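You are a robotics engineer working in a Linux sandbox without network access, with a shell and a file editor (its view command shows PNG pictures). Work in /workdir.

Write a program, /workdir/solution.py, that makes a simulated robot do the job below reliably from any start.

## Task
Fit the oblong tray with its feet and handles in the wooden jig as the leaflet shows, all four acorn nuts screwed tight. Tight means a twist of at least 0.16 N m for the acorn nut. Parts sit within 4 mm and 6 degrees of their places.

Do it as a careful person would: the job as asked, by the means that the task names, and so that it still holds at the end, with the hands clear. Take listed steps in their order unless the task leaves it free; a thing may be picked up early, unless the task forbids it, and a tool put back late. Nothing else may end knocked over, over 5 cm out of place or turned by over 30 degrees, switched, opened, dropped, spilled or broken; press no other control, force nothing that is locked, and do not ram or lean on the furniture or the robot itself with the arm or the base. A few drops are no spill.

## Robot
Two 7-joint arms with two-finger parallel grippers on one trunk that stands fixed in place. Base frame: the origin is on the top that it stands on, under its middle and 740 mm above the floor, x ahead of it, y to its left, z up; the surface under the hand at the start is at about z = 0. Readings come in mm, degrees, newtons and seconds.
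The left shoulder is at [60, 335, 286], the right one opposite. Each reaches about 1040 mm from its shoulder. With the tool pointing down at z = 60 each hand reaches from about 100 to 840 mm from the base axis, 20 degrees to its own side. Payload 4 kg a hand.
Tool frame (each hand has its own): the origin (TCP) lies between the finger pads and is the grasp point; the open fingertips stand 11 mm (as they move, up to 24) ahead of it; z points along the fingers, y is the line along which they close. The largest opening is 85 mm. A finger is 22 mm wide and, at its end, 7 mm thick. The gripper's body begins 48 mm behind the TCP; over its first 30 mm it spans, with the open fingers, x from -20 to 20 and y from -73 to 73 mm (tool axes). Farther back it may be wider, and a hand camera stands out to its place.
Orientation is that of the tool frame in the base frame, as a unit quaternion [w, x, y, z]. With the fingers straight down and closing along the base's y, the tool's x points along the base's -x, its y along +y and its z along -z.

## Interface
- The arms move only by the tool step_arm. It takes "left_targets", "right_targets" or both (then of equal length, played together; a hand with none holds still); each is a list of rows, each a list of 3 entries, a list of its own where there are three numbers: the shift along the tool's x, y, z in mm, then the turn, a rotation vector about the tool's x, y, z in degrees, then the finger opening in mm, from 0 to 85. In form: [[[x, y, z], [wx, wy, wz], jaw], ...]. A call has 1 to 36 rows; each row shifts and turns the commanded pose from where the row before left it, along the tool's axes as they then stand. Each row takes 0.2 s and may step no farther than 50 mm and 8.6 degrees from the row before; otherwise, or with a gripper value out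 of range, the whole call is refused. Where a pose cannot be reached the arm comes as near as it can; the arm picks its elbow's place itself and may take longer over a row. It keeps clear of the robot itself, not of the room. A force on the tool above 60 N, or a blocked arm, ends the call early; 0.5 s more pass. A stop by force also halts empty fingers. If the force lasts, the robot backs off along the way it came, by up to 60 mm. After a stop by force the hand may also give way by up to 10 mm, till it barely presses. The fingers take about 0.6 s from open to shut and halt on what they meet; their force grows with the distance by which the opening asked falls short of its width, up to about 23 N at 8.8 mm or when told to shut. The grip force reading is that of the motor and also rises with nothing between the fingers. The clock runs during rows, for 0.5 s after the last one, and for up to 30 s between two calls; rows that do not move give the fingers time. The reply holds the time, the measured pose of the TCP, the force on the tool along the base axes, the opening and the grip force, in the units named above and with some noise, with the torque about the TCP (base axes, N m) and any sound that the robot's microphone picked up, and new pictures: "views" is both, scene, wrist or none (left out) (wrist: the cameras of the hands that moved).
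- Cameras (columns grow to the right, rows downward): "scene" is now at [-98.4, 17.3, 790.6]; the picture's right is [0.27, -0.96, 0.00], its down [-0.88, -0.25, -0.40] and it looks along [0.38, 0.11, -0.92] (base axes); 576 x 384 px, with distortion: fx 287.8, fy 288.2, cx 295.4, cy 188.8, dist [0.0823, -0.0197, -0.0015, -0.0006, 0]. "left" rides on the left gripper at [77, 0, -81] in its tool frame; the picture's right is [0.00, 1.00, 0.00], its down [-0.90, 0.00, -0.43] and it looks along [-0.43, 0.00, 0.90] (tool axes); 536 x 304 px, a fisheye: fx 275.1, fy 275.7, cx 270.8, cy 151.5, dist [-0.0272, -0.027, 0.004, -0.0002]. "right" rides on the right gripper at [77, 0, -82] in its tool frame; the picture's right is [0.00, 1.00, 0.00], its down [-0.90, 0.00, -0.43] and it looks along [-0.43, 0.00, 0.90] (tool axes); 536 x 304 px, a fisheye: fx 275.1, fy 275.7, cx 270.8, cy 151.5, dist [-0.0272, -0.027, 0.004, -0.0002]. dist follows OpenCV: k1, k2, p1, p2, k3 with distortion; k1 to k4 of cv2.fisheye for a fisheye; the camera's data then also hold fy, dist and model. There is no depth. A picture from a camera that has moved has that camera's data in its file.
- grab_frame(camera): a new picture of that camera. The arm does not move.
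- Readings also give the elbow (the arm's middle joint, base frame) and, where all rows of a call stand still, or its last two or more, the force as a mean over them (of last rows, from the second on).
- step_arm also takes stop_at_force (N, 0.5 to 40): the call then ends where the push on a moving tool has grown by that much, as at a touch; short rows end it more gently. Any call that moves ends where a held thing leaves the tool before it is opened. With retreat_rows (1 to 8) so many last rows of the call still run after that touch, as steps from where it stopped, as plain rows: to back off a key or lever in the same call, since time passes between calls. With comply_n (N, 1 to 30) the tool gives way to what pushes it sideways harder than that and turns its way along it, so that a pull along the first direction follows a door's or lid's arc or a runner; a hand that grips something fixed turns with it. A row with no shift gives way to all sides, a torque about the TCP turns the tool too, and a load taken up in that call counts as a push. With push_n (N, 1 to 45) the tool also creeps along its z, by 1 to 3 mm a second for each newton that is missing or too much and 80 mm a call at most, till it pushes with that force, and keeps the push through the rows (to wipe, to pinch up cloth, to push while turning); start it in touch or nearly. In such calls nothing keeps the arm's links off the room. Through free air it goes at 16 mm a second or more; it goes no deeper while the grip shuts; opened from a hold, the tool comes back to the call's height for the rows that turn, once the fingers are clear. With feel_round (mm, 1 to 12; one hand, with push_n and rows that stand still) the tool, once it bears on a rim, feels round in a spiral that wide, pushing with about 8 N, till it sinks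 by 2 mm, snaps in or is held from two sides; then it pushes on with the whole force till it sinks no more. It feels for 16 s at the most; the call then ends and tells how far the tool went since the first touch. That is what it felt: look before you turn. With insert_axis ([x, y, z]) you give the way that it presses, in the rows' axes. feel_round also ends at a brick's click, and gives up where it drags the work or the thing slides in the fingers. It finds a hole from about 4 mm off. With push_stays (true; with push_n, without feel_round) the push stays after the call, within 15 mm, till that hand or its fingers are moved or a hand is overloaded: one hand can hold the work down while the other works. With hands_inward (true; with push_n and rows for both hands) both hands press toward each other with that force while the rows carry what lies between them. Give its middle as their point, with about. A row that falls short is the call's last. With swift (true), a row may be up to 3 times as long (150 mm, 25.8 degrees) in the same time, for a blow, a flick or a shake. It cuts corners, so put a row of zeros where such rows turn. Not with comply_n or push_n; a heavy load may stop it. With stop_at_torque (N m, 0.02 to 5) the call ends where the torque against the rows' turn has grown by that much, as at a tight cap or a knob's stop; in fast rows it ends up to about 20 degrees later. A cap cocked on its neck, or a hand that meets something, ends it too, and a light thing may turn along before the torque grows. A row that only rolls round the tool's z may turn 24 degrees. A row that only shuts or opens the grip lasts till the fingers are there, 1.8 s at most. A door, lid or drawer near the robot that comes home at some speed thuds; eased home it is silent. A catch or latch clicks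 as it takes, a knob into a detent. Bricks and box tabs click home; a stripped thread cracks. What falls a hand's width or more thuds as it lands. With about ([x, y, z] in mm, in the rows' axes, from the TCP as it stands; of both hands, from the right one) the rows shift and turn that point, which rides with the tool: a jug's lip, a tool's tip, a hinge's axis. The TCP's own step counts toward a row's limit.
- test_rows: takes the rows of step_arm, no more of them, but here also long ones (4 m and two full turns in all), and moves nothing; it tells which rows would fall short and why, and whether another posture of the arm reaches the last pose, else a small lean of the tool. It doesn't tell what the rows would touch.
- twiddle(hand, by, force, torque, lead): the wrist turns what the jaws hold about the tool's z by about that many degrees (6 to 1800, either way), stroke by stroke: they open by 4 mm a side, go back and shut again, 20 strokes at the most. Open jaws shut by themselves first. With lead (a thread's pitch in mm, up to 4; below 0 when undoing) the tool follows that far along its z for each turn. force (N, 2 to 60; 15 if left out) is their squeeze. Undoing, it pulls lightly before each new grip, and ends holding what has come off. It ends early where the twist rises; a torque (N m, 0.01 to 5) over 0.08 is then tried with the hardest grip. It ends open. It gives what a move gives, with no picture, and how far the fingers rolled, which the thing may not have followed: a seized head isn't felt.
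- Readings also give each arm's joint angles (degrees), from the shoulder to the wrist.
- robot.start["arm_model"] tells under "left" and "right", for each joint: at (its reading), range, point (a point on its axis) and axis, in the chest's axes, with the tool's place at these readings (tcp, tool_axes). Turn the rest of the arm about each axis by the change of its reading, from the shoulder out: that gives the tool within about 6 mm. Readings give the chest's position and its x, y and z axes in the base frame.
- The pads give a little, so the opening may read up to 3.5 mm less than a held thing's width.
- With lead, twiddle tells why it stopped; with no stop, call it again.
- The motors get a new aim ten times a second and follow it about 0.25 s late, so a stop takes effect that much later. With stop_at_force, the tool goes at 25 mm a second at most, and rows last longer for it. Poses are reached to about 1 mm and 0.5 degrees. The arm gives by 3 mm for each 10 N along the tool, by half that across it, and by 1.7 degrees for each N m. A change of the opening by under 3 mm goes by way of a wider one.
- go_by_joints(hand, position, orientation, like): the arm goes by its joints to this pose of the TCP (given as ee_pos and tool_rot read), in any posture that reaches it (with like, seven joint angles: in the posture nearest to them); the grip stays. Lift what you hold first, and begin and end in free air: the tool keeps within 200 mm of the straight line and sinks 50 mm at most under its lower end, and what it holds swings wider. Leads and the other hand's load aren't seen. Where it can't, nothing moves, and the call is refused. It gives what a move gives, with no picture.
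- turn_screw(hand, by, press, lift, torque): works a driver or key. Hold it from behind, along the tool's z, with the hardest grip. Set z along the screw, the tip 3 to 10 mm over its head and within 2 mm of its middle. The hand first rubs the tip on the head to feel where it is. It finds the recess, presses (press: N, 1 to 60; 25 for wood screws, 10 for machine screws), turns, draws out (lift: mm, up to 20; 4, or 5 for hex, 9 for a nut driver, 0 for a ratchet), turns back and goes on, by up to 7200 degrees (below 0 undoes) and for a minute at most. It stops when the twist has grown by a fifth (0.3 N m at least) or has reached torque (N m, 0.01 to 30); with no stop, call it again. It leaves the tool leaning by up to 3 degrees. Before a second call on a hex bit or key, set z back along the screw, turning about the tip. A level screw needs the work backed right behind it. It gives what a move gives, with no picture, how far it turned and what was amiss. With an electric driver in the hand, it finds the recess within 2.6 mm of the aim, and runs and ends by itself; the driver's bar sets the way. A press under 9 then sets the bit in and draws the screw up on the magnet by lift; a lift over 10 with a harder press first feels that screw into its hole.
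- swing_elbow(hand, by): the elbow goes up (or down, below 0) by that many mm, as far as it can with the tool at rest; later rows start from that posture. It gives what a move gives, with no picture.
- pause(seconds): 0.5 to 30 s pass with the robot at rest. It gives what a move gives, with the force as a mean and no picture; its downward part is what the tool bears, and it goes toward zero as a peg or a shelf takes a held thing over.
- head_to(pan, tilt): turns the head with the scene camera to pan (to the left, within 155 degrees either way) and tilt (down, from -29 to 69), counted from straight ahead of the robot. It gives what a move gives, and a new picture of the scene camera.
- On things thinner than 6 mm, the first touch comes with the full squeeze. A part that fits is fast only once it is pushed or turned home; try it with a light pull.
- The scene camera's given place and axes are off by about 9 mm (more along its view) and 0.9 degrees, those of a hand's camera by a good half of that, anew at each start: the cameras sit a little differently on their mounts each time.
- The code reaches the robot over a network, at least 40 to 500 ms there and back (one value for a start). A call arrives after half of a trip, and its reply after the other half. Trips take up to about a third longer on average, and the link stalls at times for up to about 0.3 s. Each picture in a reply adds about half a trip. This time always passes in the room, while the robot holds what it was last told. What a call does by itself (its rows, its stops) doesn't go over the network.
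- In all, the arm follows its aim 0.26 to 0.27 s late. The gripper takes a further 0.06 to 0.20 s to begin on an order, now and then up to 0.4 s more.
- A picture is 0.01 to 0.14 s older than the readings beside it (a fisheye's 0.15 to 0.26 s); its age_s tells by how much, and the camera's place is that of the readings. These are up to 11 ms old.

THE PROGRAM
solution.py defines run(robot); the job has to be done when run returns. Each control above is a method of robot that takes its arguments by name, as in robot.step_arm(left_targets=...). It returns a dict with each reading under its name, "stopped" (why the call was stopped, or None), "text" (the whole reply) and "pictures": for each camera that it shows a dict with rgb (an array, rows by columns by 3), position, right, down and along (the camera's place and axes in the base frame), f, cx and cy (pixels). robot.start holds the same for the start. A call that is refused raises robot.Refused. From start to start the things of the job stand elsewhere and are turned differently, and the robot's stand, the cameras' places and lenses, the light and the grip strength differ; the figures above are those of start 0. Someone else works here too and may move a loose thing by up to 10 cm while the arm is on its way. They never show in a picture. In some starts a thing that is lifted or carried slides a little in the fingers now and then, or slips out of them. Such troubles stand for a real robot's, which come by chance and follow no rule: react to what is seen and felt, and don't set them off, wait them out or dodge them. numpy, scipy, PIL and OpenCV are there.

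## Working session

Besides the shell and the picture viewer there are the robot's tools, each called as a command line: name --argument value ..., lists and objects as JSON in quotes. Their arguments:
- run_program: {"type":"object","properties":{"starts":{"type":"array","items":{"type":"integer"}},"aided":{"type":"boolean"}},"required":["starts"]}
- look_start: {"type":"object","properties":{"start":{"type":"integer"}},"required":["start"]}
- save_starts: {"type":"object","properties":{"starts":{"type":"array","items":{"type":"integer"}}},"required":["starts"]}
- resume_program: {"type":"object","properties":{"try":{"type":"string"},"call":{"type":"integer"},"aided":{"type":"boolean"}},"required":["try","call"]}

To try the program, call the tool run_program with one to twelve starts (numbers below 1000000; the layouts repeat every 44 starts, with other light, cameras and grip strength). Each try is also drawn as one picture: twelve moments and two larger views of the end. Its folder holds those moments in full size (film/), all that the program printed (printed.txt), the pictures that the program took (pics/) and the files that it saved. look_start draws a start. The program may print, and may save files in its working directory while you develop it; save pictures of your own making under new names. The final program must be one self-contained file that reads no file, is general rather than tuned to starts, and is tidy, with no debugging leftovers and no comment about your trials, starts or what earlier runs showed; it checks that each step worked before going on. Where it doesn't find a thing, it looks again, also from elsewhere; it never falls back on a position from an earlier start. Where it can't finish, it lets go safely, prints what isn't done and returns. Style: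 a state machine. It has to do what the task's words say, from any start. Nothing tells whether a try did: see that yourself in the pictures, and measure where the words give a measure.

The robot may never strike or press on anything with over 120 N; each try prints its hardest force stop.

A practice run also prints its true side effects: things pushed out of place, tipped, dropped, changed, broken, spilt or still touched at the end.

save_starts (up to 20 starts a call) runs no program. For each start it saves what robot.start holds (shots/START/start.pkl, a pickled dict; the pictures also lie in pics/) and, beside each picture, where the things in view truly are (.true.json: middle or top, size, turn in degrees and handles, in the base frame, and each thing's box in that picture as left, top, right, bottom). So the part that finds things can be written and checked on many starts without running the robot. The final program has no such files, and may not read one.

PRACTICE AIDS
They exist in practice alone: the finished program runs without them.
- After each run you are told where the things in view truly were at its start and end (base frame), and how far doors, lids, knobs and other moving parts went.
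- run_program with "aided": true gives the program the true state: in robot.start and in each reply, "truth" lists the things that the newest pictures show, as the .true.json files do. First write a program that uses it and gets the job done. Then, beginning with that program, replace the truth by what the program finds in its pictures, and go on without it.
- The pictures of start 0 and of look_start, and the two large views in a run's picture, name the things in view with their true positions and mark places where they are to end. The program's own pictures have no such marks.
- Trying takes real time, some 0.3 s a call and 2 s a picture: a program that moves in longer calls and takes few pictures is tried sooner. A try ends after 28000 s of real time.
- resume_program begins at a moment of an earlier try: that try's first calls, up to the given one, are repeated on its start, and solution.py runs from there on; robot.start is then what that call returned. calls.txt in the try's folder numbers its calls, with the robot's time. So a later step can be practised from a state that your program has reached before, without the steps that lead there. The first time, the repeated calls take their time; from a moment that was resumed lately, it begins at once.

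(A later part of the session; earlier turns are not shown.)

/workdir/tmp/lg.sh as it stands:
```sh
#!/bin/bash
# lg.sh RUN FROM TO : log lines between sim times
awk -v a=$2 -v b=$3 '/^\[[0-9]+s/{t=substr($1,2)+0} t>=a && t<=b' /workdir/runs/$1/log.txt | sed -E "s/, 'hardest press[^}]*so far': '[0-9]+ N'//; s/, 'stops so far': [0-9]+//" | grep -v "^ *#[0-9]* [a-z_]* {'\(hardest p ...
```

run_program --starts '[29,52,53,54,56,57,59,61,62,63,64,65]' --aided true

```text
start 29: the program ran to its end; ended at 1032 s after 621 calls; force stops 0; side effects: none; picture: runs/034_start29/film.png
truly, at the start (base frame, mm): tray foot middle [421.0, 33.0, 24.0], turned 28.0 degrees; tray foot middle [126.0, 70.0, 24.0], turned -176.0 degrees; tray foot middle [329.0, 115.0, 24.0], turned -52.0 degrees; tray foot middle [330.0, -56.0, 24.0], turned -19.0 degrees; oblong tray middle [890.0, 82.0, 12.0], turned -64.0 degrees; tray handle middle [375.0, -107.0, 25.0], turned -86.0 degrees; tray handle middle [246.0, -88.0, 25.0], turned -140.0 degrees; acorn nut middle [544.0, 169.0, 15.0], turned 25.0 degrees; acorn nut middle [278.0, 7.0, 15.0], turned -84.0 degrees; acorn nut middle [191.0, 180.0, 15.0], turned -160.0 degrees; acorn nut middle [278.0, 130.0, 15.0], turned 141.0 degrees; leaflet middle [725.0, -222.0, 133.0], turned -177.0 degrees
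truly, at the end (base frame, mm): tray foot middle [702.0, 72.0, 35.0], turned 2.0 degrees; tray foot middle [498.0, 72.0, 35.0], turned -90.0 degrees; tray foot middle [702.0, -32.0, 35.0], turned 0.0 degrees; oblong tray middle [599.0, 19.0, 55.0], turned -179.0 degrees; tray handle middle [497.0, 20.0, 71.0], turned 1.0 degrees; tray handle middle [701.0, 21.0, 71.0], turned 0.0 degrees; acorn nut middle [498.0, -32.0, 64.0], turned -117.0 degrees; acorn nut middle [498.0, 72.0, 70.0], turned -132.0 degrees; acorn nut middle [191.0, 180.0, 15.0], turned -160.0 degrees; acorn nut middle [478.0, 53.0, 59.0], turned -66.0 degrees
@180s #125 HARNESS rescue foot (328.7 113.8 0.0 y37.6 t0.0) w22.5 cost 0.4 z [ 0.  0. -1.] goal (368.0 152.0 0.0 y37.6 t0.0)
@502s #335 HARNESS drop handle at (621.8 -38.7 115.0 y157.9 t0.4) row 19/23 width 0.1
@502s #335 the handle has slipped out of the fingers
@530s #350 HARNESS rescue handle (616.6 -33.9 57.8 y155.7 t11.7) w50.5 cost 1.4 z [ 0.  -0.2 -1. ] goal (364.8 -235.8 11.2 y110.7 t11.7)
@548s #363 the handle has slipped out of the fingers
@598s #397 HARNESS rescue handle (610.0 -38.5 57.8 y153.8 t10.2) w50.5 cost 1.1 z [ 0.2 -0.3 -0.9] goal (370.9 276.8 10.2 y-161.2 t10.2)
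@896s #537 HARNESS drop nut at (461.2 77.0 115.1 y0.4 t0.2) row 8/10 width 0.0
@896s #537 the nut has slipped out of the fingers
@934s #565 HARNESS rescue nut (277.0 6.1 0.0 y-1.3 t0.0) w23.5 cost 0.4 z [-0.1 -0.2 -1. ] goal (272.0 24.0 0.0 y-1.3 t0.0)
@1015s #619 no hand can turn the nut 2
@1015s #619 no hand can turn the nut 2
@1015s #619 no hand can turn the nut 2
@1015s #619 no hand can turn the nut 2
@1015s #619 no hand can turn the nut 2
@1015s #619 no hand can turn the nut 2
@1015s #619 no hand can turn the nut 2
@1015s #619 no hand can turn the nut 2
@1015s #619 no hand can turn the nut 2
@1015s #619 no hand can turn the nut 2
@1015s #619 no hand can turn the nut 2
@1015s #619 no hand can turn the nut 2
@1032s #621 not done: nut 2, nut 3, nut 4
@1032s #621 END 1032s calls 621 looks 104 cpu 74 mishaps 15

start 52: the program ran to its end; ended at 1802 s after 939 calls; force stops 0; side effects: none; picture: runs/034_start52/film.png
truly, at the start (base frame, mm): tray foot middle [301.0, 69.0, 24.0], turned 70.0 degrees; tray foot middle [213.0, 305.0, 24.0], turned 80.0 degrees; tray foot middle [403.0, 1.0, 24.0], turned -73.0 degrees; tray foot middle [425.0, 314.0, 24.0], turned 94.0 degrees; oblong tray middle [873.0, 14.0, 12.0], turned 69.0 degrees; tray handle middle [617.0, -133.0, 25.0], turned 127.0 degrees; tray handle middle [280.0, -147.0, 25.0], turned 78.0 degrees; acorn nut middle [268.0, 225.0, 15.0], turned 48.0 degrees; acorn nut middle [272.0, -57.0, 15.0], turned -9.0 degrees; acorn nut middle [559.0, 238.0, 15.0], turned 132.0 degrees; acorn nut middle [391.0, -132.0, 15.0], turned -51.0 degrees; leaflet middle [549.0, -299.0, 133.0], turned 178.0 degrees
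truly, at the end (base frame, mm): tray foot middle [498.0, -32.0, 35.0], turned 88.0 degrees; tray foot middle [702.0, 72.0, 35.0], turned 88.0 degrees; tray foot middle [498.0, 72.0, 35.0], turned 88.0 degrees; oblong tray middle [600.0, 20.0, 55.0], turned 0.0 degrees; tray handle middle [702.0, 21.0, 71.0], turned -180.0 degrees; tray handle middle [498.0, 19.0, 71.0], turned -180.0 degrees; acorn nut middle [498.0, -32.0, 64.0], turned 24.0 degrees; acorn nut middle [498.0, 72.0, 64.0], turned 63.0 degrees; acorn nut middle [702.0, 72.0, 64.0], turned 109.0 degrees; acorn nut middle [702.0, -32.0, 64.0], turned -155.0 degrees
@168s #104 HARNESS rescue foot (402.9 0.3 0.0 y17.6 t0.0) w22.5 cost 0.5 z [ 0.7  0.  -0.7] goal (336.0 -8.0 0.0 y17.6 t0.0)
@232s #151 HARNESS drop foot at (667.4 52.4 69.1 y83.6 t0.0) row 11/13 width 0.0
@232s #151 the foot has slipped out of the fingers
@316s #214 HARNESS drop foot at (649.2 90.7 67.7 y165.3 t0.2) row 12/15 width 0.2
@316s #214 the foot has slipped out of the fingers
@426s #296 the foot has slipped out of the fingers
@541s #365 the fingers have missed the foot
@685s #466 HARNESS rescue foot (212.8 304.5 0.0 y-8.6 t0.0) w22.5 cost 0.4 z [-0.1  0.2 -1. ] goal (400.0 216.0 0.0 y-8.6 t0.0)
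@904s #614 HARNESS drop handle at (607.3 93.1 114.5 y165.3 t0.2) row 9/13 width 0.1
@904s #614 the handle has slipped out of the fingers
@1802s #939 the tray is fitted and its four nuts are tight
@1802s #939 END 1802s calls 939 looks 137 cpu 66 mishaps 5

start 53: the program ran to its end; ended at 1411 s after 681 calls; force stops 0; side effects: none; picture: runs/034_start53/film.png
truly, at the start (base frame, mm): tray foot middle [346.0, -361.0, 24.0], turned -44.0 degrees; tray foot middle [180.0, -236.0, 24.0], turned 163.0 degrees; tray foot middle [392.0, -388.0, 24.0], turned -160.0 degrees; tray foot middle [492.0, -289.0, 24.0], turned 85.0 degrees; oblong tray middle [400.0, 376.0, 12.0], turned -32.0 degrees; tray handle middle [472.0, -223.0, 25.0], turned 85.0 degrees; tray handle middle [265.0, -220.0, 25.0], turned 128.0 degrees; acorn nut middle [486.0, -92.0, 15.0], turned 54.0 degrees; acorn nut middle [297.0, -308.0, 15.0], turned -98.0 degrees; acorn nut middle [402.0, -490.0, 15.0], turned 91.0 degrees; acorn nut middle [439.0, -174.0, 15.0], turned -119.0 degrees; leaflet middle [655.0, -27.0, 133.0], turned -90.0 degrees
truly, at the end (base frame, mm): tray foot middle [328.0, -102.0, 35.0], turned -92.0 degrees; tray foot middle [328.0, 102.0, 35.0], turned 178.0 degrees; tray foot middle [432.0, -102.0, 35.0], turned -92.0 degrees; tray foot middle [432.0, 102.0, 35.0], turned -1.0 degrees; oblong tray middle [381.0, 1.0, 55.0], turned -90.0 degrees; tray handle middle [381.0, 103.0, 71.0], turned 90.0 degrees; tray handle middle [380.0, -101.0, 71.0], turned 90.0 degrees; acorn nut middle [432.0, 102.0, 64.0], turned 22.0 degrees; acorn nut middle [328.0, -102.0, 64.0], turned -92.0 degrees; acorn nut middle [432.0, -102.0, 64.0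], turned 65.0 degrees; acorn nut middle [328.0, 102.0, 64.0], turned -138.0 degrees
@344s #219 HARNESS rescue nut (486.4 -92.2 0.0 y-4.7 t0.0) w23.5 cost 0.6 z [-0.2  0.1 -1. ] goal (464.0 -328.0 0.0 y-49.7 t0.0)
@541s #348 HARNESS drop handle at (417.7 34.2 115.0 y88.7 t0.3) row 10/13 width 0.0
@541s #348 the handle has slipped out of the fingers
@563s #363 HARNESS rescue handle (402.8 33.9 46.0 y87.2 t0.0) w50.5 cost 0.5 z [-0.  -0.7 -0.7] goal (464.0 280.0 1.7 y87.2 t0.0)
@645s #414 HARNESS drop handle at (381.3 103.1 74.9 y89.7 t0.1) row 9/9 width 0.2
@645s #414 the handle has slipped out of the fingers
@1048s #556 HARNESS rescue nut (297.5 -309.0 0.0 y4.9 t0.0) w23.5 cost 0.6 z [-0.3 -0.  -1. ] goal (368.0 -264.0 0.0 y4.9 t0.0)
@1411s #681 the tray is fitted and its four nuts are tight
@1411s #681 END 1411s calls 681 looks 98 cpu 51 mishaps 2

start 54: the program ran to its end; ended at 1399 s after 732 calls; force stops 0; side effects: none; picture: runs/034_start54/film.png
truly, at the start (base frame, mm): tray foot middle [432.0, -110.0, 24.0], turned 76.0 degrees; tray foot middle [841.0, 105.0, 24.0], turned -179.0 degrees; tray foot middle [602.0, 6.0, 24.0], turned 123.0 degrees; tray foot middle [540.0, 146.0, 24.0], turned 22.0 degrees; oblong tray middle [205.0, -97.0, 12.0], turned -79.0 degrees; tray handle middle [759.0, 180.0, 25.0], turned -144.0 degrees; tray handle middle [763.0, -262.0, 25.0], turned -119.0 degrees; acorn nut middle [440.0, 184.0, 15.0], turned -41.0 degrees; acorn nut middle [663.0, -111.0, 15.0], turned 57.0 degrees; acorn nut middle [883.0, -69.0, 15.0], turned 124.0 degrees; acorn nut middle [913.0, 70.0, 15.0], turned -47.0 degrees; leaflet middle [378.0, 353.0, 133.0], turned -4.0 degrees
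truly, at the end (base frame, mm): oblong tray middle [450.0, 31.0, 55.0], turned -180.0 degrees; tray handle middle [348.0, 29.0, 71.0], turned -180.0 degrees; tray handle middle [552.0, 30.0, 71.0], turned 180.0 degrees; acorn nut middle [348.0, -22.0, 64.0], turned -34.0 degrees; acorn nut middle [348.0, 82.0, 64.0], turned 65.0 degrees; acorn nut middle [552.0, -22.0, 64.0], turned 118.0 degrees; acorn nut middle [552.0, 82.0, 64.0], turned -75.0 degrees
@220s #162 the foot has slipped out of the fingers
@261s #195 HARNESS drop foot at (552.6 -21.8 33.8 y-0.2 t0.0) row 8/8 width 5.5
@261s #195 the foot has slipped out of the fingers
@322s #231 HARNESS drop foot at (840.7 103.2 39.1 y0.8 t0.3) row 1/15 width 0.0
@322s #231 the foot has slipped out of the fingers
@373s #264 HARNESS drop foot at (580.5 76.4 69.9 y7.0 t0.1) row 13/15 width 0.0
@373s #264 the foot has slipped out of the fingers
@1399s #732 the tray is fitted and its four nuts are tight
@1399s #732 END 1399s calls 732 looks 106 cpu 53 mishaps 4

start 56: the program ran to its end; ended at 2908 s after 1557 calls; force stops 0; side effects: none; picture: runs/034_start56/film.png
truly, at the start (base frame, mm): tray foot middle [174.0, -372.0, 24.0], turned 114.0 degrees; tray foot middle [429.0, 72.0, 24.0], turned 45.0 degrees; tray foot middle [321.0, -411.0, 24.0], turned -25.0 degrees; tray foot middle [182.0, -260.0, 24.0], turned 159.0 degrees; oblong tray middle [327.0, 312.0, 12.0], turned 93.0 degrees; tray handle middle [472.0, -68.0, 25.0], turned -130.0 degrees; tray handle middle [274.0, -302.0, 25.0], turned -57.0 degrees; acorn nut middle [50.0, -212.0, 15.0], turned 123.0 degrees; acorn nut middle [76.0, -105.0, 15.0], turned -78.0 degrees; acorn nut middle [331.0, -174.0, 15.0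], turned 132.0 degrees; acorn nut middle [391.0, -324.0, 15.0], turned -30.0 degrees; leaflet middle [654.0, -51.0, 133.0], turned -91.0 degrees
truly, at the end (base frame, mm): tray foot middle [382.0, 102.0, 35.0], turned -91.0 degrees; tray foot middle [382.0, -102.0, 35.0], turned 180.0 degrees; oblong tray middle [329.0, 0.0, 55.0], turned 90.0 degrees; tray handle middle [331.0, 102.0, 71.0], turned 90.0 degrees; tray handle middle [331.0, -102.0, 71.0], turned -90.0 degrees; acorn nut middle [50.0, -212.0, 15.0], turned 123.0 degrees; acorn nut middle [382.0, 102.0, 64.0], turned -38.0 degrees; acorn nut middle [278.0, 102.0, 64.0], turned 116.0 degrees; acorn nut middle [391.0, -324.0, 15.0], turned -30.0 degrees
@232s #125 HARNESS rescue foot (181.7 -258.8 0.0 y68.8 t0.0) w22.5 cost 0.5 z [-0.6 -0.4 -0.7] goal (240.0 -424.0 0.0 y68.8 t0.0)
@302s #166 the foot has slipped out of the fingers
@354s #194 HARNESS rescue foot (225.8 -406.2 11.4 y-172.2 t90.0) w47 cost 1.0 z [-0.1  0.5 -0.9] goal (231.3 -484.8 11.4 y-172.2 t90.0)
@749s #415 HARNESS drop foot at (270.5 -143.2 69.3 y3.9 t0.2) row 8/10 width 0.0
@749s #415 the foot has slipped out of the fingers
@798s #443 HARNESS rescue foot (278.7 -169.1 11.4 y-104.1 t90.0) w22.5 cost 0.8 z [-0.1 -0.5 -0.9] goal (469.7 -209.2 11.4 y-104.1 t90.0)
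@873s #489 the foot has slipped out of the fingers
@934s #529 the right arm finds no way to [481. 216.  56.]
@1023s #590 HARNESS drop foot at (277.5 -99.4 33.8 y-0.1 t0.2) row 12/12 width 5.1
@1023s #590 the foot has slipped out of the fingers
@1146s #670 HARNESS drop foot at (278.1 -101.8 34.1 y0.1 t0.1) row 9/9 width 0.0
@1146s #670 the foot has slipped out of the fingers
@1593s #926 the left arm was stopped: out of reach
@1601s #929 there is no free place for the tray
@1606s #932 the left arm was stopped: out of reach
@1710s #990 the foot 1 has not stayed in its place
@1790s #1028 the foot 2 has not stayed in its place
@1828s #1054 the foot 3 has not stayed in its place
@1877s #1082 the foot 4 has not stayed in its place
@1899s #1095 HARNESS rescue foot (257.9 -70.0 29.4 y-98.6 t90.0) w22.5 cost 2.1 z [ 0. -0. -1.] goal (563.5 271.2 11.4 y-98.6 t90.0)
@1920s #1108 the foot has slipped out of the fingers
@2908s #1557 not done: nut 2, nut 3, nut 4
@2908s #1557 END 2908s calls 1557 looks 251 cpu 114 mishaps 13

start 57: the program ran to its end; ended at 2648 s after 1279 calls; force stops 0; side effects: none; picture: runs/034_start57/film.png
truly, at the start (base frame, mm): tray foot middle [228.0, 24.0, 24.0], turned -148.0 degrees; tray foot middle [581.0, 158.0, 24.0], turned -84.0 degrees; tray foot middle [160.0, 57.0, 24.0], turned -153.0 degrees; tray foot middle [524.0, 164.0, 24.0], turned 133.0 degrees; oblong tray middle [864.0, 69.0, 12.0], turned -112.0 degrees; tray handle middle [370.0, -37.0, 25.0], turned 174.0 degrees; tray handle middle [498.0, 306.0, 25.0], turned 39.0 degrees; acorn nut middle [315.0, -48.0, 15.0], turned -78.0 degrees; acorn nut middle [250.0, -147.0, 15.0], turned -126.0 degrees; acorn nut middle [404.0, 66.0, 15.0],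 turned 11.0 degrees; acorn nut middle [201.0, 287.0, 15.0], turned -48.0 degrees
truly, at the end (base frame, mm): tray foot middle [498.0, -32.0, 35.0], turned -92.0 degrees; tray foot middle [498.0, 72.0, 35.0], turned -2.0 degrees; oblong tray middle [600.0, 19.0, 55.0], turned 180.0 degrees; tray handle middle [702.0, 20.0, 71.0], turned -180.0 degrees; tray handle middle [498.0, 19.0, 71.0], turned 0.0 degrees; acorn nut middle [702.0, -32.0, 64.0], turned 168.0 degrees; acorn nut middle [498.0, 72.0, 64.0], turned 177.0 degrees; acorn nut middle [702.0, 72.0, 64.0], turned 78.0 degrees; acorn nut middle [498.0, -32.0, 64.0], turned -135.0 degrees
@247s #138 the foot 1 does not go in
@251s #140 the foot has slipped out of the fingers
@298s #166 HARNESS rescue foot (566.7 186.8 11.4 y77.4 t90.0) w47 cost 0.5 z [-0.2  0.1 -1. ] goal (284.2 43.4 11.4 y32.4 t90.0)
@515s #296 HARNESS drop foot at (227.8 23.7 40.2 y32.4 t0.0) row 1/11 width 0.1
@515s #296 the foot has slipped out of the fingers
@553s #314 HARNESS rescue foot (246.4 -4.0 10.6 y137.6 t92.8) w22.5 cost 1.0 z [-0.  0. -1.] goal (387.8 -148.0 12.6 y137.6 t92.8)
@1051s #609 the foot has slipped out of the fingers
@1140s #653 the foot has slipped out of the fingers
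@1190s #686 HARNESS rescue foot (243.9 54.7 11.4 y39.8 t90.0) w47 cost 0.7 z [-0.2  0.2 -1. ] goal (285.9 73.0 11.4 y39.8 t90.0)
@1445s #839 the tray has slipped out of the fingers
@1542s #894 HARNESS rescue handle (371.1 -38.1 0.0 y174.2 t0.0) w50.5 cost 0.4 z [ 0.  0. -1.] goal (336.0 -168.0 1.7 y174.2 t0.0)
@1666s #967 HARNESS drop handle at (516.4 99.6 114.0 y10.3 t0.1) row 8/11 width 0.1
@1666s #967 the handle has slipped out of the fingers
@2648s #1279 the tray is fitted and its four nuts are tight
@2648s #1279 END 2648s calls 1279 looks 198 cpu 104 mishaps 7

start 59: the program ran to its end; ended at 1514 s after 737 calls; force stops 0; side effects: none; picture: runs/034_start59/film.png
truly, at the start (base frame, mm): tray foot middle [102.0, -129.0, 24.0], turned -150.0 degrees; tray foot middle [433.0, 161.0, 24.0], turned 109.0 degrees; tray foot middle [377.0, 128.0, 24.0], turned -172.0 degrees; oblong tray middle [787.0, 11.0, 12.0], turned 113.0 degrees; tray handle middle [411.0, -150.0, 25.0], turned -119.0 degrees; tray handle middle [24.0, -133.0, 25.0], turned 8.0 degrees; acorn nut middle [159.0, 236.0, 15.0], turned -103.0 degrees; acorn nut middle [325.0, 129.0, 15.0], turned -56.0 degrees; acorn nut middle [157.0, -164.0, 15.0], turned -79.0 degrees; acorn nut middle [210.0, -122.0, 15.0], turned -78.0 degrees; leaflet middle [475.0, -360.0, 133.0], turned 179.0 degrees
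truly, at the end (base frame, mm): tray foot middle [348.0, -82.0, 35.0], turned -92.0 degrees; tray foot middle [348.0, 22.0, 35.0], turned 89.0 degrees; oblong tray middle [451.0, -29.0, 55.0], turned 0.0 degrees; tray handle middle [552.0, -30.0, 71.0], turned 180.0 degrees; tray handle middle [348.0, -31.0, 71.0], turned 0.0 degrees; acorn nut middle [348.0, -82.0, 64.0], turned -51.0 degrees; acorn nut middle [552.0, 22.0, 64.0], turned 14.0 degrees; acorn nut middle [348.0, 22.0, 64.0], turned -104.0 degrees; acorn nut middle [552.0, -82.0, 64.0], turned -69.0 degrees
@273s #163 the fingers have met something beside the foot
@289s #179 HARNESS rescue foot (377.3 127.3 0.0 y8.2 t0.0) w22.5 cost 0.4 z [-0.3 -0.4 -0.9] goal (400.0 184.0 0.0 y8.2 t0.0)
@354s #225 HARNESS drop foot at (426.7 155.3 70.1 y5.8 t0.5) row 3/11 width 0.0
@354s #225 the foot has slipped out of the fingers
@403s #258 HARNESS drop foot at (551.9 -79.6 33.9 y-0.1 t0.0) row 10/10 width 15.6
@408s #263 the foot has slipped out of the fingers
@524s #346 the fingers have met something beside the foot
@842s #537 HARNESS drop handle at (346.6 -30.5 76.7 y0.3 t0.4) row 13/13 width 0.0
@842s #537 the handle has slipped out of the fingers
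@1514s #737 the tray is fitted and its four nuts are tight
@1514s #737 END 1514s calls 737 looks 108 cpu 62 mishaps 5

start 61: the program ran to its end; ended at 1594 s after 890 calls; force stops 0; side effects: none; picture: runs/034_start61/film.png
truly, at the start (base frame, mm): tray foot middle [204.0, -415.0, 24.0], turned -14.0 degrees; tray foot middle [151.0, -312.0, 24.0], turned -65.0 degrees; tray foot middle [332.0, -493.0, 24.0], turned -96.0 degrees; tray foot middle [291.0, -298.0, 24.0], turned -76.0 degrees; oblong tray middle [288.0, 229.0, 12.0], turned -168.0 degrees; tray handle middle [312.0, -578.0, 25.0], turned 106.0 degrees; tray handle middle [380.0, -183.0, 25.0], turned -44.0 degrees; acorn nut middle [341.0, -297.0, 15.0], turned -90.0 degrees; acorn nut middle [196.0, -261.0, 15.0], turned 78.0 degrees; acorn nut middle [186.0, -535.0, 15.0], turned 76.0 degrees; acorn nut middle [319.0, -400.0, 15.0], turned 25.0 degrees; leaflet middle [584.0, -12.0, 133.0], turned -86.0 degrees
truly, at the end (base frame, mm): tray foot middle [332.0, -152.0, 35.0], turned 0.0 degrees; oblong tray middle [279.0, -51.0, 55.0], turned 90.0 degrees; tray handle middle [280.0, 52.0, 71.0], turned 90.0 degrees; tray handle middle [483.0, -212.0, 8.0], turned 154.0 degrees; acorn nut middle [340.0, -297.0, 15.0], turned -89.0 degrees; acorn nut middle [229.0, -343.0, 15.0], turned 84.0 degrees; acorn nut middle [319.0, -400.0, 15.0], turned 25.0 degrees
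@469s #262 the fingers have met something beside the foot
@685s #369 HARNESS drop foot at (342.2 -301.7 70.9 y38.8 t0.3) row 8/16 width 0.1
@685s #369 the foot has slipped out of the fingers
@819s #440 HARNESS drop foot at (496.2 -328.5 69.8 y-0.2 t0.1) row 2/15 width 0.0
@819s #440 the foot has slipped out of the fingers
@1096s #610 the handle has slipped out of the fingers
@1119s #623 HARNESS rescue handle (418.5 -182.0 10.2 y154.1 t95.5) w50 cost 3.4 z [-0.1  0.  -1. ] goal (442.2 -381.4 10.2 y154.1 t95.5)
@1136s #634 the handle has slipped out of the fingers
@1179s #654 HARNESS rescue handle (440.0 -190.8 10.2 y153.6 t95.5) w50 cost 5.3 z [-0.1  0.  -1. ] goal (442.3 -381.3 10.2 y153.6 t95.5)
@1202s #666 the handle has slipped out of the fingers
@1256s #706 the left arm finds no way to [384. -52. 103.]
@1429s #799 no hand can pick up a handle
@1451s #813 no hand can pick up a handle
@1491s #830 no hand can pick up a handle
@1519s #847 no hand can pick up a handle
@1546s #862 no hand can pick up a handle
@1565s #875 no hand can pick up a handle
@1594s #890 not done: handle 2, nut 1, nut 2, nut 3, nut 4
@1594s #890 END 1594s calls 890 looks 163 cpu 94 mishaps 13

start 62: the program ran to its end; ended at 1787 s after 979 calls; force stops 0; side effects: none; picture: runs/034_start62/film.png
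truly, at the start (base frame, mm): tray foot middle [269.0, -284.0, 24.0], turned 149.0 degrees; tray foot middle [426.0, -104.0, 24.0], turned -160.0 degrees; tray foot middle [422.0, 29.0, 24.0], turned -175.0 degrees; tray foot middle [483.0, -267.0, 24.0], turned 0.0 degrees; oblong tray middle [359.0, 434.0, 12.0], turned -1.0 degrees; tray handle middle [415.0, -178.0, 25.0], turned 124.0 degrees; tray handle middle [211.0, -74.0, 25.0], turned -163.0 degrees; acorn nut middle [205.0, -229.0, 15.0], turned 28.0 degrees; acorn nut middle [343.0, -273.0, 15.0], turned -88.0 degrees; acorn nut middle [205.0, 146.0, 15.0], turned 18.0 degrees; acorn nut middle [47.0, -164.0, 15.0], turned -178.0 degrees; leaflet middle [632.0, 33.0, 133.0], turned -89.0 degrees
truly, at the end (base frame, mm): tray foot middle [278.0, 48.0, 35.0], turned 88.0 degrees; tray foot middle [382.0, 48.0, 35.0], turned 0.0 degrees; oblong tray middle [329.0, 151.0, 55.0], turned -90.0 degrees; tray handle middle [330.0, 48.0, 71.0], turned 90.0 degrees; tray handle middle [330.0, 252.0, 71.0], turned -90.0 degrees; acorn nut middle [336.0, -103.0, 12.0], turned -50.0 degrees; acorn nut middle [382.0, 252.0, 64.0], turned 74.0 degrees; acorn nut middle [278.0, 252.0, 64.0], turned -34.0 degrees; acorn nut middle [278.0, 48.0, 64.0], turned -172.0 degrees
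@297s #194 HARNESS drop foot at (433.6 -90.1 70.2 y-52.2 t0.3) row 9/15 width 0.2
@297s #194 the foot has slipped out of the fingers
@757s #437 HARNESS drop nut at (383.8 248.9 114.3 y30.0 t0.1) row 17/18 width 0.0
@757s #437 the nut has slipped out of the fingers
@809s #464 HARNESS rescue nut (400.4 180.6 65.2 y-74.8 t119.0) w23.5 cost 3.3 z [ 0.1  0.3 -0.9] goal (329.7 -115.0 18.6 y-119.8 t119.0)
@1783s #977 no hand can pick up a nut
@1783s #977 no hand can pick up a nut
@1783s #977 no hand can pick up a nut
@1783s #977 no hand can pick up a nut
@1783s #977 no hand can pick up a nut
@1783s #977 no hand can pick up a nut
@1787s #979 not done: nut 4
@1787s #979 END 1787s calls 979 looks 153 cpu 103 mishaps 8

start 63: the program ran to its end; ended at 1808 s after 803 calls; force stops 0; side effects: none; picture: runs/034_start63/film.png
truly, at the start (base frame, mm): tray foot middle [495.0, -25.0, 24.0], turned -146.0 degrees; tray foot middle [497.0, -96.0, 24.0], turned 64.0 degrees; tray foot middle [460.0, -337.0, 24.0], turned 47.0 degrees; tray foot middle [412.0, -119.0, 24.0], turned 59.0 degrees; oblong tray middle [305.0, 351.0, 12.0], turned 9.0 degrees; tray handle middle [521.0, 70.0, 25.0], turned 172.0 degrees; tray handle middle [196.0, -289.0, 25.0], turned 6.0 degrees; acorn nut middle [395.0, -263.0, 15.0], turned 149.0 degrees; acorn nut middle [360.0, -150.0, 15.0], turned 171.0 degrees; acorn nut middle [236.0, 31.0, 15.0], turned 76.0 degrees; acorn nut middle [496.0, -161.0, 15.0], turned 18.0 degrees; leaflet middle [692.0, 109.0, 133.0], turned -91.0 degrees
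truly, at the end (base frame, mm): tray foot middle [432.0, -52.0, 35.0], turned 88.0 degrees; oblong tray middle [380.0, 50.0, 55.0], turned -90.0 degrees; tray handle middle [380.0, 152.0, 71.0], turned 90.0 degrees; tray handle middle [381.0, -51.0, 71.0], turned 90.0 degrees; acorn nut middle [432.0, -52.0, 64.0], turned 159.0 degrees; acorn nut middle [432.0, 152.0, 64.0], turned -120.0 degrees; acorn nut middle [328.0, 152.0, 64.0], turned -50.0 degrees; acorn nut middle [328.0, -52.0, 64.0], turned 27.0 degrees
@221s #114 HARNESS drop foot at (329.8 150.5 66.1 y90.0 t0.1) row 10/11 width 0.0
@221s #114 the foot has slipped out of the fingers
@246s #129 HARNESS rescue foot (318.4 140.5 29.4 y124.9 t90.0) w47 cost 0.7 z [-0.2 -0.1 -1. ] goal (317.4 -251.3 11.4 y124.9 t90.0)
@477s #261 HARNESS drop foot at (364.5 -76.7 73.1 y78.0 t0.3) row 5/8 width 0.0
@477s #261 the foot has slipped out of the fingers
@517s #279 HARNESS rescue foot (363.8 -76.1 18.0 y-25.5 t0.0) w22.5 cost 0.4 z [-0.2  0.1 -1. ] goal (560.0 -232.0 0.0 y-70.5 t0.0)
@674s #371 HARNESS rescue nut (236.7 29.5 0.0 y-3.8 t0.0) w23.5 cost 0.5 z [ 0.1  0.2 -1. ] goal (304.0 -232.0 0.0 y-48.8 t0.0)
@953s #521 HARNESS drop handle at (349.6 -115.3 112.9 y68.7 t0.3) row 12/16 width 0.0
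@953s #521 the handle has slipped out of the fingers
@1006s #552 HARNESS rescue handle (358.8 -115.9 0.0 y69.6 t0.0) w50.5 cost 0.9 z [ 0.2  0.5 -0.9] goal (464.0 312.0 1.7 y114.6 t0.0)
@1808s #803 the tray is fitted and its four nuts are tight
@1808s #803 END 1808s calls 803 looks 114 cpu 64 mishaps 3

start 64: the program ran to its end; ended at 2068 s after 959 calls; force stops 0; side effects: none; picture: runs/034_start64/film.png
truly, at the start (base frame, mm): tray foot middle [596.0, 145.0, 24.0], turned -105.0 degrees; tray foot middle [179.0, -17.0, 24.0], turned 74.0 degrees; tray foot middle [264.0, 18.0, 24.0], turned 93.0 degrees; tray foot middle [118.0, -226.0, 24.0], turned -147.0 degrees; oblong tray middle [914.0, -70.0, 12.0], turned -178.0 degrees; tray handle middle [487.0, 154.0, 25.0], turned 82.0 degrees; tray handle middle [453.0, -153.0, 25.0], turned 124.0 degrees; acorn nut middle [386.0, 67.0, 15.0], turned 4.0 degrees; acorn nut middle [190.0, -131.0, 15.0], turned -9.0 degrees; acorn nut middle [290.0, 163.0, 15.0], turned -166.0 degrees; acorn nut middle [318.0, 93.0, 15.0], turned -154.0 degrees; leaflet middle [480.0, -347.0, 133.0], turned 179.0 degrees
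truly, at the end (base frame, mm): tray foot middle [448.0, -82.0, 35.0], turned -92.0 degrees; oblong tray middle [550.0, -30.0, 55.0], turned -180.0 degrees; tray handle middle [448.0, -31.0, 71.0], turned 0.0 degrees; tray handle middle [652.0, -30.0, 71.0], turned 0.0 degrees; acorn nut middle [652.0, 22.0, 64.0], turned 13.0 degrees; acorn nut middle [448.0, -82.0, 64.0], turned -105.0 degrees; acorn nut middle [448.0, 22.0, 64.0], turned -156.0 degrees; acorn nut middle [652.0, -82.0, 64.0], turned 35.0 degrees
@212s #121 HARNESS rescue foot (263.3 17.7 0.0 y5.7 t0.0) w22.5 cost 0.4 z [-0.4 -0.3 -0.9] goal (304.0 -8.0 0.0 y5.7 t0.0)
@680s #390 HARNESS drop handle at (540.6 -92.0 110.6 y-0.2 t0.0) row 9/13 width 0.0
@680s #390 the handle has slipped out of the fingers
@898s #522 HARNESS drop nut at (651.0 24.0 72.6 y60.1 t0.3) row 12/12 width 0.0
@898s #522 the nut has slipped out of the fingers
@948s #549 HARNESS rescue nut (601.6 16.0 57.6 y102.6 t89.0) w29 cost 2.0 z [ 0.2  0.1 -1. ] goal (435.2 169.9 11.7 y102.6 t89.0)
@1037s #601 the nut has slipped out of the fingers
@1330s #708 HARNESS rescue nut (317.3 92.5 0.0 y132.4 t0.0) w23.5 cost 0.4 z [-0.1  0.2 -1. ] goal (272.0 56.0 0.0 y132.4 t0.0)
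@1418s #759 HARNESS drop nut at (574.4 -26.1 114.4 y-98.5 t0.2) row 16/20 width 0.0
@1418s #759 the nut has slipped out of the fingers
@2068s #959 the tray is fitted and its four nuts are tight
@2068s #959 END 2068s calls 959 looks 148 cpu 90 mishaps 4

start 65: the program ran to its end; ended at 1524 s after 748 calls; force stops 0; side effects: none; picture: runs/034_start65/film.png
truly, at the start (base frame, mm): tray foot middle [239.0, 61.0, 24.0], turned 48.0 degrees; tray foot middle [569.0, 169.0, 24.0], turned 33.0 degrees; tray foot middle [211.0, -145.0, 24.0], turned -73.0 degrees; tray foot middle [291.0, -133.0, 24.0], turned -158.0 degrees; oblong tray middle [938.0, 37.0, 12.0], turned 3.0 degrees; tray handle middle [440.0, -140.0, 25.0], turned -73.0 degrees; tray handle middle [351.0, 12.0, 25.0], turned -84.0 degrees; acorn nut middle [367.0, -68.0, 15.0], turned 39.0 degrees; acorn nut middle [464.0, 174.0, 15.0], turned 89.0 degrees; acorn nut middle [111.0, 116.0, 15.0], turned 115.0 degrees; acorn nut middle [296.0, 242.0, 15.0], turned 115.0 degrees; leaflet middle [598.0, -291.0, 133.0], turned -179.0 degrees
truly, at the end (base frame, mm): tray foot middle [448.0, 22.0, 35.0], turned 88.0 degrees; tray foot middle [652.0, 22.0, 35.0], turned -2.0 degrees; tray foot middle [448.0, -82.0, 35.0], turned -90.0 degrees; oblong tray middle [550.0, -31.0, 55.0], turned 0.0 degrees; tray handle middle [652.0, -31.0, 71.0], turned 0.0 degrees; tray handle middle [448.0, -31.0, 71.0], turned 0.0 degrees; acorn nut middle [652.0, 22.0, 64.0], turned -151.0 degrees; acorn nut middle [652.0, -82.0, 64.0], turned -5.0 degrees; acorn nut middle [448.0, -82.0, 64.0], turned 87.0 degrees; acorn nut middle [448.0, 22.0, 64.0], turned 125.0 degrees
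@169s #118 HARNESS rescue foot (290.2 -134.1 0.0 y20.6 t0.0) w22.5 cost 0.3 z [ 0.  0. -1.] goal (304.0 -136.0 0.0 y20.6 t0.0)
@578s #399 HARNESS drop handle at (612.1 -46.2 112.8 y172.4 t0.3) row 14/16 width 0.1
@578s #399 the handle has slipped out of the fingers
@1524s #748 the tray is fitted and its four nuts are tight
@1524s #748 END 1524s calls 748 looks 101 cpu 50 mishaps 1
```

```bash
cd /workdir; bash tmp/lg.sh 034_start29 885 1016 220 | head -120
```

```text
[890s #532 cpu40] carry
HARNESS drop nut at (461.2 77.0 115.1 y0.4 t0.2) row 8/10 width 0.0
the nut has slipped out of the fingers
[896s #537 cpu40] recover
[896s #537 cpu40] choose
[896s #537 cpu40] take_stock
[896s #537 cpu40] study
      fit shows L89 nut (496.0 70.9 56.0 y-180.0 t0.0) m0.20 s1.00 d[-1.5 -0.1  0.   0.   0.   0. ] err[15.0 10.9 10.5 y-0.0 T100 z46]
      fit shows L90 nut (496.5 68.9 56.0 y180.0 t0.0) m0.18 s0.60 d[-1.1 -2.1  0.   0.   0.  -0. ] err[15.5 8.9 10.5 y-0.0 T100 z46]
      examine L[89, 90] at [461.  77.  14.] -> NONE
      fit shows L89 nut (496.0 70.9 56.0 y-180.0 t0.0) m0.20 s1.00 d[-1.5 -0.1  0.   0.   0.   0. ] err[15.0 10.9 10.5 y-0.0 T100 z46]
      fit shows L90 nut (496.5 68.9 56.0 y180.0 t0.0) m0.18 s0.60 d[-1.1 -2.1  0.   0.   0.  -0. ] err[15.5 8.9 10.5 y-0.0 T100 z46]
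      fit shows L91 nut (496.5 69.9 56.0 y-179.9 t0.0) m0.25 s0.92 d[-1.1 -1.1  0.   0.   0.   0.1] err[15.5 9.9 10.5 y-0.0 T100 z46]
      examine L[89, 90, 91] at [461.  77.  14.] -> NONE
      spot L89 nut q0.51 (478 59 46) err[-3.5 -1.3 0.5 y-0.0 T100 z46]
      spot L90 nut q0.00 (454 92 46) err[-27.1 31.8 0.5 y-0.0 T100 z46]
      spot L91 nut q0.19 (477 58 46) err[-3.8 -2.1 0.5 y-0.0 T100 z46]
[918s #552 cpu43] take_stock
[918s #552 cpu43] study
      fit shows L92 nut (498.7 72.8 56.0 y-180.0 t0.0) m0.27 s1.00 d[1.2 1.8 0.  0.  0.  0. ] err[17.7 12.8 10.5 y-0.0 T100 z46]
      fit shows L93 nut (491.4 72.7 56.0 y180.0 t0.0) m0.21 s1.00 d[-6.1  1.7  0.   0.   0.  -0. ] err[10.4 12.7 10.5 y-0.0 T100 z46]
      fit at_rest L92 nut (490.8 58.0 57.6 y172.6 t89.0) m0.46 s1.00 d[ 0.4 -1.8  0.   0.  -0.  -2.1] err[-4.6 -0.1 -2.1 y-0.0 T100 z46]
      examine L[92, 93] at [478.  59.  60.] -> nut (490.8 58.0 57.6 y172.6 t89.0) q0.55 err[-4.6 -0.1 -2.1 y-0.0 T100 z46]
      fit shows L92 nut (498.7 72.8 56.0 y-180.0 t0.0) m0.27 s1.00 d[1.2 1.8 0.  0.  0.  0. ] err[17.7 12.8 10.5 y-0.0 T100 z46]
      fit shows L93 nut (491.4 72.7 56.0 y180.0 t0.0) m0.21 s1.00 d[-6.1  1.7  0.   0.   0.  -0. ] err[10.4 12.7 10.5 y-0.0 T100 z46]
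      fit shows L94 nut (498.4 72.3 56.0 y-179.9 t0.0) m0.21 s1.00 d[0.9 1.3 0.  0.  0.  0.1] err[17.4 12.3 10.5 y-0.0 T100 z46]
      examine L[92, 93, 94] at [478.  59.  60.] -> nut (484.4 53.7 49.1 y126.2 t50.0) q0.58 err[-5.6 0.2 -1.6 y0.0 T100 z46]
      spot L92 
      spot L93 
      spot L94 
[934s #564 cpu46] take_stock
      stock nut (277.0 6.1 0.0 y-1.3 t0.0) q1.19 sure
      stock nut (190.0 179.3 0.0 y3.6 t0.0) q1.17 sure
      stock nut (484.4 53.7 49.1 y126.2 t50.0) q1.00 sure
[934s #564 cpu46] choose
[934s #564 cpu46] inspect
[934s #564 cpu46] choose
      plan nut (484.4 53.7 49.1 y126.2 t50.0) q1.00 -> None: NONE
      plan nut (484.4 53.7 49.1 y126.2 t50.0) q1.00 -> nut 2: NONE
HARNESS rescue nut (277.0 6.1 0.0 y-1.3 t0.0) w23.5 cost 0.4 z [-0.1 -0.2 -1. ] goal (272.0 24.0 0.0 y-1.3 t0.0)
[934s #565 cpu52] approach
      relocate L95 nut was err[-1.0 -0.9 -0.5 y-0.0 T0 z0] -> (277.2 5.9 0.0 y-1.3 t0.0) err[-0.8 -1.1 -0.5 y-0.0 T0 z0]
[946s #569 cpu52] grasp
      fit gripped L96 nut (276.2 6.4 0.0 y-2.4 t0.0) m0.78 s0.61 d[-0.9  0.5  0.   0.   0.  -1.1] err[-0.8 -0.6 -0.5 y-0.0 T0 z0]
[955s #576 cpu52] carry
[956s #578 cpu52] set_down
      HELD nut  err[-0.9 -0.8 0.2 y-0.0 T0 z24] w 23.5 23.5
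      lowered: off goal [-0.4  0.6 -0.   0.1 -0.2 -0.2] F[0.0, -0.6, 0.3] w23.5 touch
[966s #584 cpu52] choose
[966s #584 cpu52] take_stock
[966s #584 cpu52] study
      fit at_rest L98 nut (271.1 24.3 0.0 y-1.7 t0.0) m0.99 s1.00 d[-0.2  0.3  0.   0.   0.   0.4] err[-0.9 -0.7 -0.5 y-0.0 T0 z0]
      examine L[98, 99] at [272.  25.  14.] -> nut (271.1 24.3 0.0 y-1.7 t0.0) q0.98 err[-0.9 -0.7 -0.5 y-0.0 T0 z0]
      fit at_rest L98 nut (271.2 24.3 0.0 y-2.0 t0.0) m0.99 s1.00 d[-0.1  0.4  0.   0.   0.  -0.3] err[-0.8 -0.7 -0.5 y-0.0 T0 z0]
      examine L[98, 99, 100] at [272.  25.  14.] -> nut (271.2 24.3 0.0 y-2.0 t0.0) q0.99 err[-0.8 -0.7 -0.5 y-0.0 T0 z0]
      spot L98 
      spot L99 
      spot L100 
[979s #596 cpu55] take_stock
      stock nut (190.0 179.3 0.0 y3.6 t0.0) q1.17 sure
      stock nut (484.4 53.7 49.1 y126.2 t50.0) q1.00 sure
      stock nut (271.2 24.3 0.0 y-2.0 t0.0) q1.00 sure
[979s #596 cpu55] choose
      plan nut (484.4 53.7 49.1 y126.2 t50.0) q1.00 -> None: NONE
      plan nut (271.2 24.3 0.0 y-2.0 t0.0) q1.00 -> nut 2: right cost 3.6 skew 0.9 goal (497.5 71.0 56.0 y0.0 t0.0)
[979s #597 cpu60] approach
      relocate L101 nut was err[-0.8 -0.7 -0.5 y-0.0 T0 z0] -> (271.3 24.5 0.0 y-2.0 t0.0) err[-0.7 -0.5 -0.5 y-0.0 T0 z0]
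[989s #601 cpu61] grasp
      fit gripped L102 nut (272.4 24.2 0.0 y-0.8 t0.0) m0.88 s0.63 d[ 1.2 -0.3  0.   0.   0.   1.2] err[-0.6 -0.8 -0.5 y-0.0 T0 z0]
[998s #608 cpu61] carry
[1002s #610 cpu61] seat
      HELD nut  err[-0.5 -0.0 0.4 y-0.0 T0 z75] w 23.6 23.6
      lowered: off goal [-0.  -0.4  0.1  0.2 -0.1 -0.2] F[0.6, 1.2, -1.0] w23.6 touch
[1009s #616 cpu61] release
[1015s #619 cpu61] choose
      plan nut (484.4 53.7 49.1 y126.2 t50.0) q1.00 -> None: NONE
[1015s #619 cpu62] reach_nut
no hand can turn the nut 2
[1015s #619 cpu62] recover
[1015s #619 cpu62] choose
[1015s #619 cpu62] inspect
[1015s #619 cpu62] choose
      plan nut (484.4 53.7 49.1 y126.2 t50.0) q1.00 -> None: NONE
[1015s #619 cpu63] reach_nut
no hand can turn the nut 2
[1015s #619 cpu63] recover
[1015s #619 cpu63] choose
[1015s #619 cpu63] inspect
[1015s #619 cpu63] choose
      plan nut (484.4 53.7 49.1 y126.2 t50.0) q1.00 -> None: NONE
[1015s #619 cpu64] reach_nut
no hand can turn the nut 2
[1015s #619 cpu64] recover
[1015s #619 cpu64] choose
[1015s #619 cpu64] inspect
[1015s #619 cpu64] choose
      plan nut (484.4 53.7 49.1 y126.2 t50.0) q1.00 -> None: NONE
[1015s #619 cpu65] reach_nut
no hand can turn the nut 2
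[1015s #619 cpu65] recover
[1015s #619 cpu65] choose
[1015s #619 cpu65] inspect
[1015s #619 cpu65] choose
      plan nut (484.4 53.7 49.1 y126.2 t50.0) q1.00 -> None: NONE
[1015s #619 cpu66] reach_nut
no hand can turn the nut 2
[1015s #619 cpu66] recover
[1015s #619 cpu66] choose
[1015s #619 cpu66] inspect
[1015s #619 cpu66] choose
      plan nut (484.4 53.7 49.1 y126.2 t50.0) q1.00 -> None: NONE
[1015s #619 cpu67] reach_nut
no hand can turn the nut 2
[1015s #619 cpu67] recover
[1015s #619 cpu67] choose
[1015s #619 cpu67] inspect
[1015s #619 cpu67] choose
      plan nut (484.4 53.7 49.1 y126.2 t50.0) q1.00 -> None: NONE
[1015s #619 cpu68] reach_nut
no hand can turn the nut 2
```

```bash
cd /workdir && awk '/^\[[0-9]+s/{t=$1} /plan |HARNESS|^[a-z]/{print t,$0}' runs/034_start62/log.txt | sed -n '/HARNESS drop nut/,$p' | cut -c1-200; echo; awk '/^\[[0-9]+s/{t=$1} /plan |HARNESS|^[a-z]/{print t,$0}' runs/034_start61/log.txt | sed -n '/plan handle/,$p' | cut -c1-200
```

```text
[748s HARNESS drop nut at (383.8 248.9 114.3 y30.0 t0.1) row 17/18 width 0.0
[748s the nut has slipped out of the fingers
[809s HARNESS rescue nut (400.4 180.6 65.2 y-74.8 t119.0) w23.5 cost 3.3 z [ 0.1  0.3 -0.9] goal (329.7 -115.0 18.6 y-119.8 t119.0)
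[866s       plan nut (330.2 -115.3 19.2 y-119.5 t119.0) q1.00 -> None: left RESCUE w24 cost 0.3 skew 0.3 goal (329.8 -115.0 18.6 y-119.5 t119.0)
[916s       plan nut (331.9 -115.1 17.6 y-110.2 t117.7) q1.00 -> None: right RESCUE w24 cost 0.8 skew 0.3 goal (426.5 -115.6 18.3 y-110.2 t117.7)
[971s       plan nut (427.5 -114.5 18.3 y-100.5 t122.4) q1.00 -> None: right RESCUE w24 cost 1.0 skew 0.3 goal (458.5 -210.9 19.3 y-100.5 t122.4)
[1044s       plan nut (457.4 -211.7 19.2 y-119.8 t119.0) q1.00 -> None: right RESCUE w24 cost 0.6 skew 0.3 goal (457.7 -211.0 18.6 y-119.8 t119.0)
[1090s       plan nut (456.8 -210.1 17.6 y-88.9 t116.9) q1.00 -> None: right RESCUE w24 cost 0.8 skew 0.3 goal (435.1 -116.6 18.1 y-43.9 t116.9)
[1144s       plan nut (435.9 -117.2 19.2 y-76.6 t119.0) q1.00 -> None: right RESCUE w24 cost 0.4 skew 0.3 goal (434.9 -116.3 18.6 y-76.6 t119.0)
[1194s       plan nut (435.6 -114.7 19.2 y-77.2 t119.0) q1.00 -> None: left RESCUE w24 cost 0.4 skew 0.3 goal (434.8 -116.4 18.6 y-77.2 t119.0)
[1255s       plan nut (434.5 -115.7 19.2 y-78.3 t119.0) q1.00 -> None: right RESCUE w24 cost 0.4 skew 0.3 goal (434.6 -116.4 18.6 y-78.3 t119.0)
[1302s       plan nut (433.7 -118.1 19.2 y-80.5 t119.0) q1.00 -> None: left RESCUE w24 cost 1.1 skew 0.3 goal (328.6 -114.3 18.6 y-125.5 t119.0)
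[1363s       plan nut (329.7 -113.8 19.2 y-126.5 t119.0) q1.00 -> None: left RESCUE w24 cost 0.5 skew 0.3 goal (328.5 -114.2 18.6 y-126.5 t119.0)
[1417s       plan nut (327.1 -113.6 19.2 y-131.3 t119.0) q1.00 -> None: left RESCUE w24 cost 0.5 skew 0.3 goal (327.6 -113.5 18.6 y-131.3 t119.0)
[1468s       plan nut (342.6 -273.6 0.0 y-1.8 t0.0) q0.99 -> nut 2: right cost 1.0 skew 0.2 goal (382.9 251.7 56.0 y-180.0 t0.0)
[1628s       plan nut (48.3 -164.8 0.0 y-0.2 t0.0) q0.62 -> nut 3: left cost 0.7 skew 0.2 goal (278.9 47.7 56.0 y30.0 t0.0)
[1783s no hand can pick up a nut
[1783s no hand can pick up a nut
[1783s no hand can pick up a nut
[1783s no hand can pick up a nut
[1783s no hand can pick up a nut
[1783s no hand can pick up a nut
[1783s not done: nut 4

[1076s       plan handle (380.9 -181.4 0.0 y136.0 t0.0) q0.98 -> None: right cost 0.3 skew 0.1 goal (528.0 -328.0 0.0 y90.0 t0.0)
[1094s the handle has slipped out of the fingers
[1119s HARNESS rescue handle (418.5 -182.0 10.2 y154.1 t95.5) w50 cost 3.4 z [-0.1  0.  -1. ] goal (442.2 -381.4 10.2 y154.1 t95.5)
[1125s the handle has slipped out of the fingers
[1179s HARNESS rescue handle (440.0 -190.8 10.2 y153.6 t95.5) w50 cost 5.3 z [-0.1  0.  -1. ] goal (442.3 -381.3 10.2 y153.6 t95.5)
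[1191s the handle has slipped out of the fingers
[1227s       plan handle (461.2 -200.4 10.2 y153.9 t95.5) q1.00 -> None: NONE
[1227s       plan tray (288.7 229.9 0.0 y12.0 t0.0) q1.00 -> tray: left cost 3.7 skew 0.2 goal (280.3 -49.4 43.0 y-90.0 t0.0)
[1251s the left arm finds no way to [384. -52. 103.]
[1308s       plan handle (461.2 -200.4 10.2 y153.9 t95.5) q1.00 -> None: NONE
[1308s       plan tray (302.6 345.8 0.0 y-0.3 t0.0) q1.00 -> tray: left cost 3.2 skew 0.0 goal (280.3 -49.4 43.0 y-90.0 t0.0)
[1386s       plan handle (461.2 -200.4 10.2 y153.9 t95.5) q1.00 -> None: NONE
[1386s       plan handle (312.4 -577.3 0.0 y106.3 t0.0) q0.89 -> handle 1: right cost 0.5 skew 0.1 goal (280.3 52.6 46.0 y90.0 t0.0)
[1429s       plan handle (461.2 -200.4 10.2 y153.9 t95.5) q1.00 -> None: NONE
[1429s       plan handle (461.2 -200.4 10.2 y153.9 t95.5) q1.00 -> handle 2: NONE
[1429s       plan handle (461.2 -200.4 10.2 y153.9 t95.5) q1.00 -> None: NONE
[1429s no hand can pick up a handle
[1451s       plan handle (461.1 -200.6 10.2 y153.9 t95.5) q1.00 -> None: NONE
[1451s       plan handle (461.1 -200.6 10.2 y153.9 t95.5) q1.00 -> handle 2: NONE
[1451s       plan handle (461.1 -200.6 10.2 y153.9 t95.5) q1.00 -> None: NONE
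[1451s no hand can pick up a handle
[1491s       plan handle (461.4 -199.6 10.2 y153.9 t95.5) q1.00 -> None: NONE
[1491s       plan handle (461.4 -199.6 10.2 y153.9 t95.5) q1.00 -> handle 2: NONE
[1491s       plan handle (461.4 -199.6 10.2 y153.9 t95.5) q1.00 -> None: NONE
[1491s no hand can pick up a handle
[1519s       plan handle (461.6 -201.1 10.2 y153.8 t95.5) q1.00 -> None: NONE
[1519s       plan handle (461.6 -201.1 10.2 y153.8 t95.5) q1.00 -> handle 2: NONE
[1519s       plan handle (461.6 -201.1 10.2 y153.8 t95.5) q1.00 -> None: NONE
[1519s no hand can pick up a handle
[1546s       plan handle (461.0 -201.0 10.2 y154.0 t95.5) q1.00 -> None: NONE
[1546s       plan handle (461.0 -201.0 10.2 y154.0 t95.5) q1.00 -> handle 2: NONE
[1546s       plan handle (461.0 -201.0 10.2 y154.0 t95.5) q1.00 -> None: NONE
[1546s no hand can pick up a handle
[1565s       plan handle (461.2 -199.7 10.2 y153.8 t95.5) q1.00 -> None: NONE
[1565s       plan handle (461.2 -199.7 10.2 y153.8 t95.5) q1.00 -> handle 2: NONE
[1565s       plan handle (461.2 -199.7 10.2 y153.8 t95.5) q1.00 -> None: NONE
[1565s no hand can pick up a handle
[1588s not done: handle 2, nut 1, nut 2, nut 3, nut 4
```

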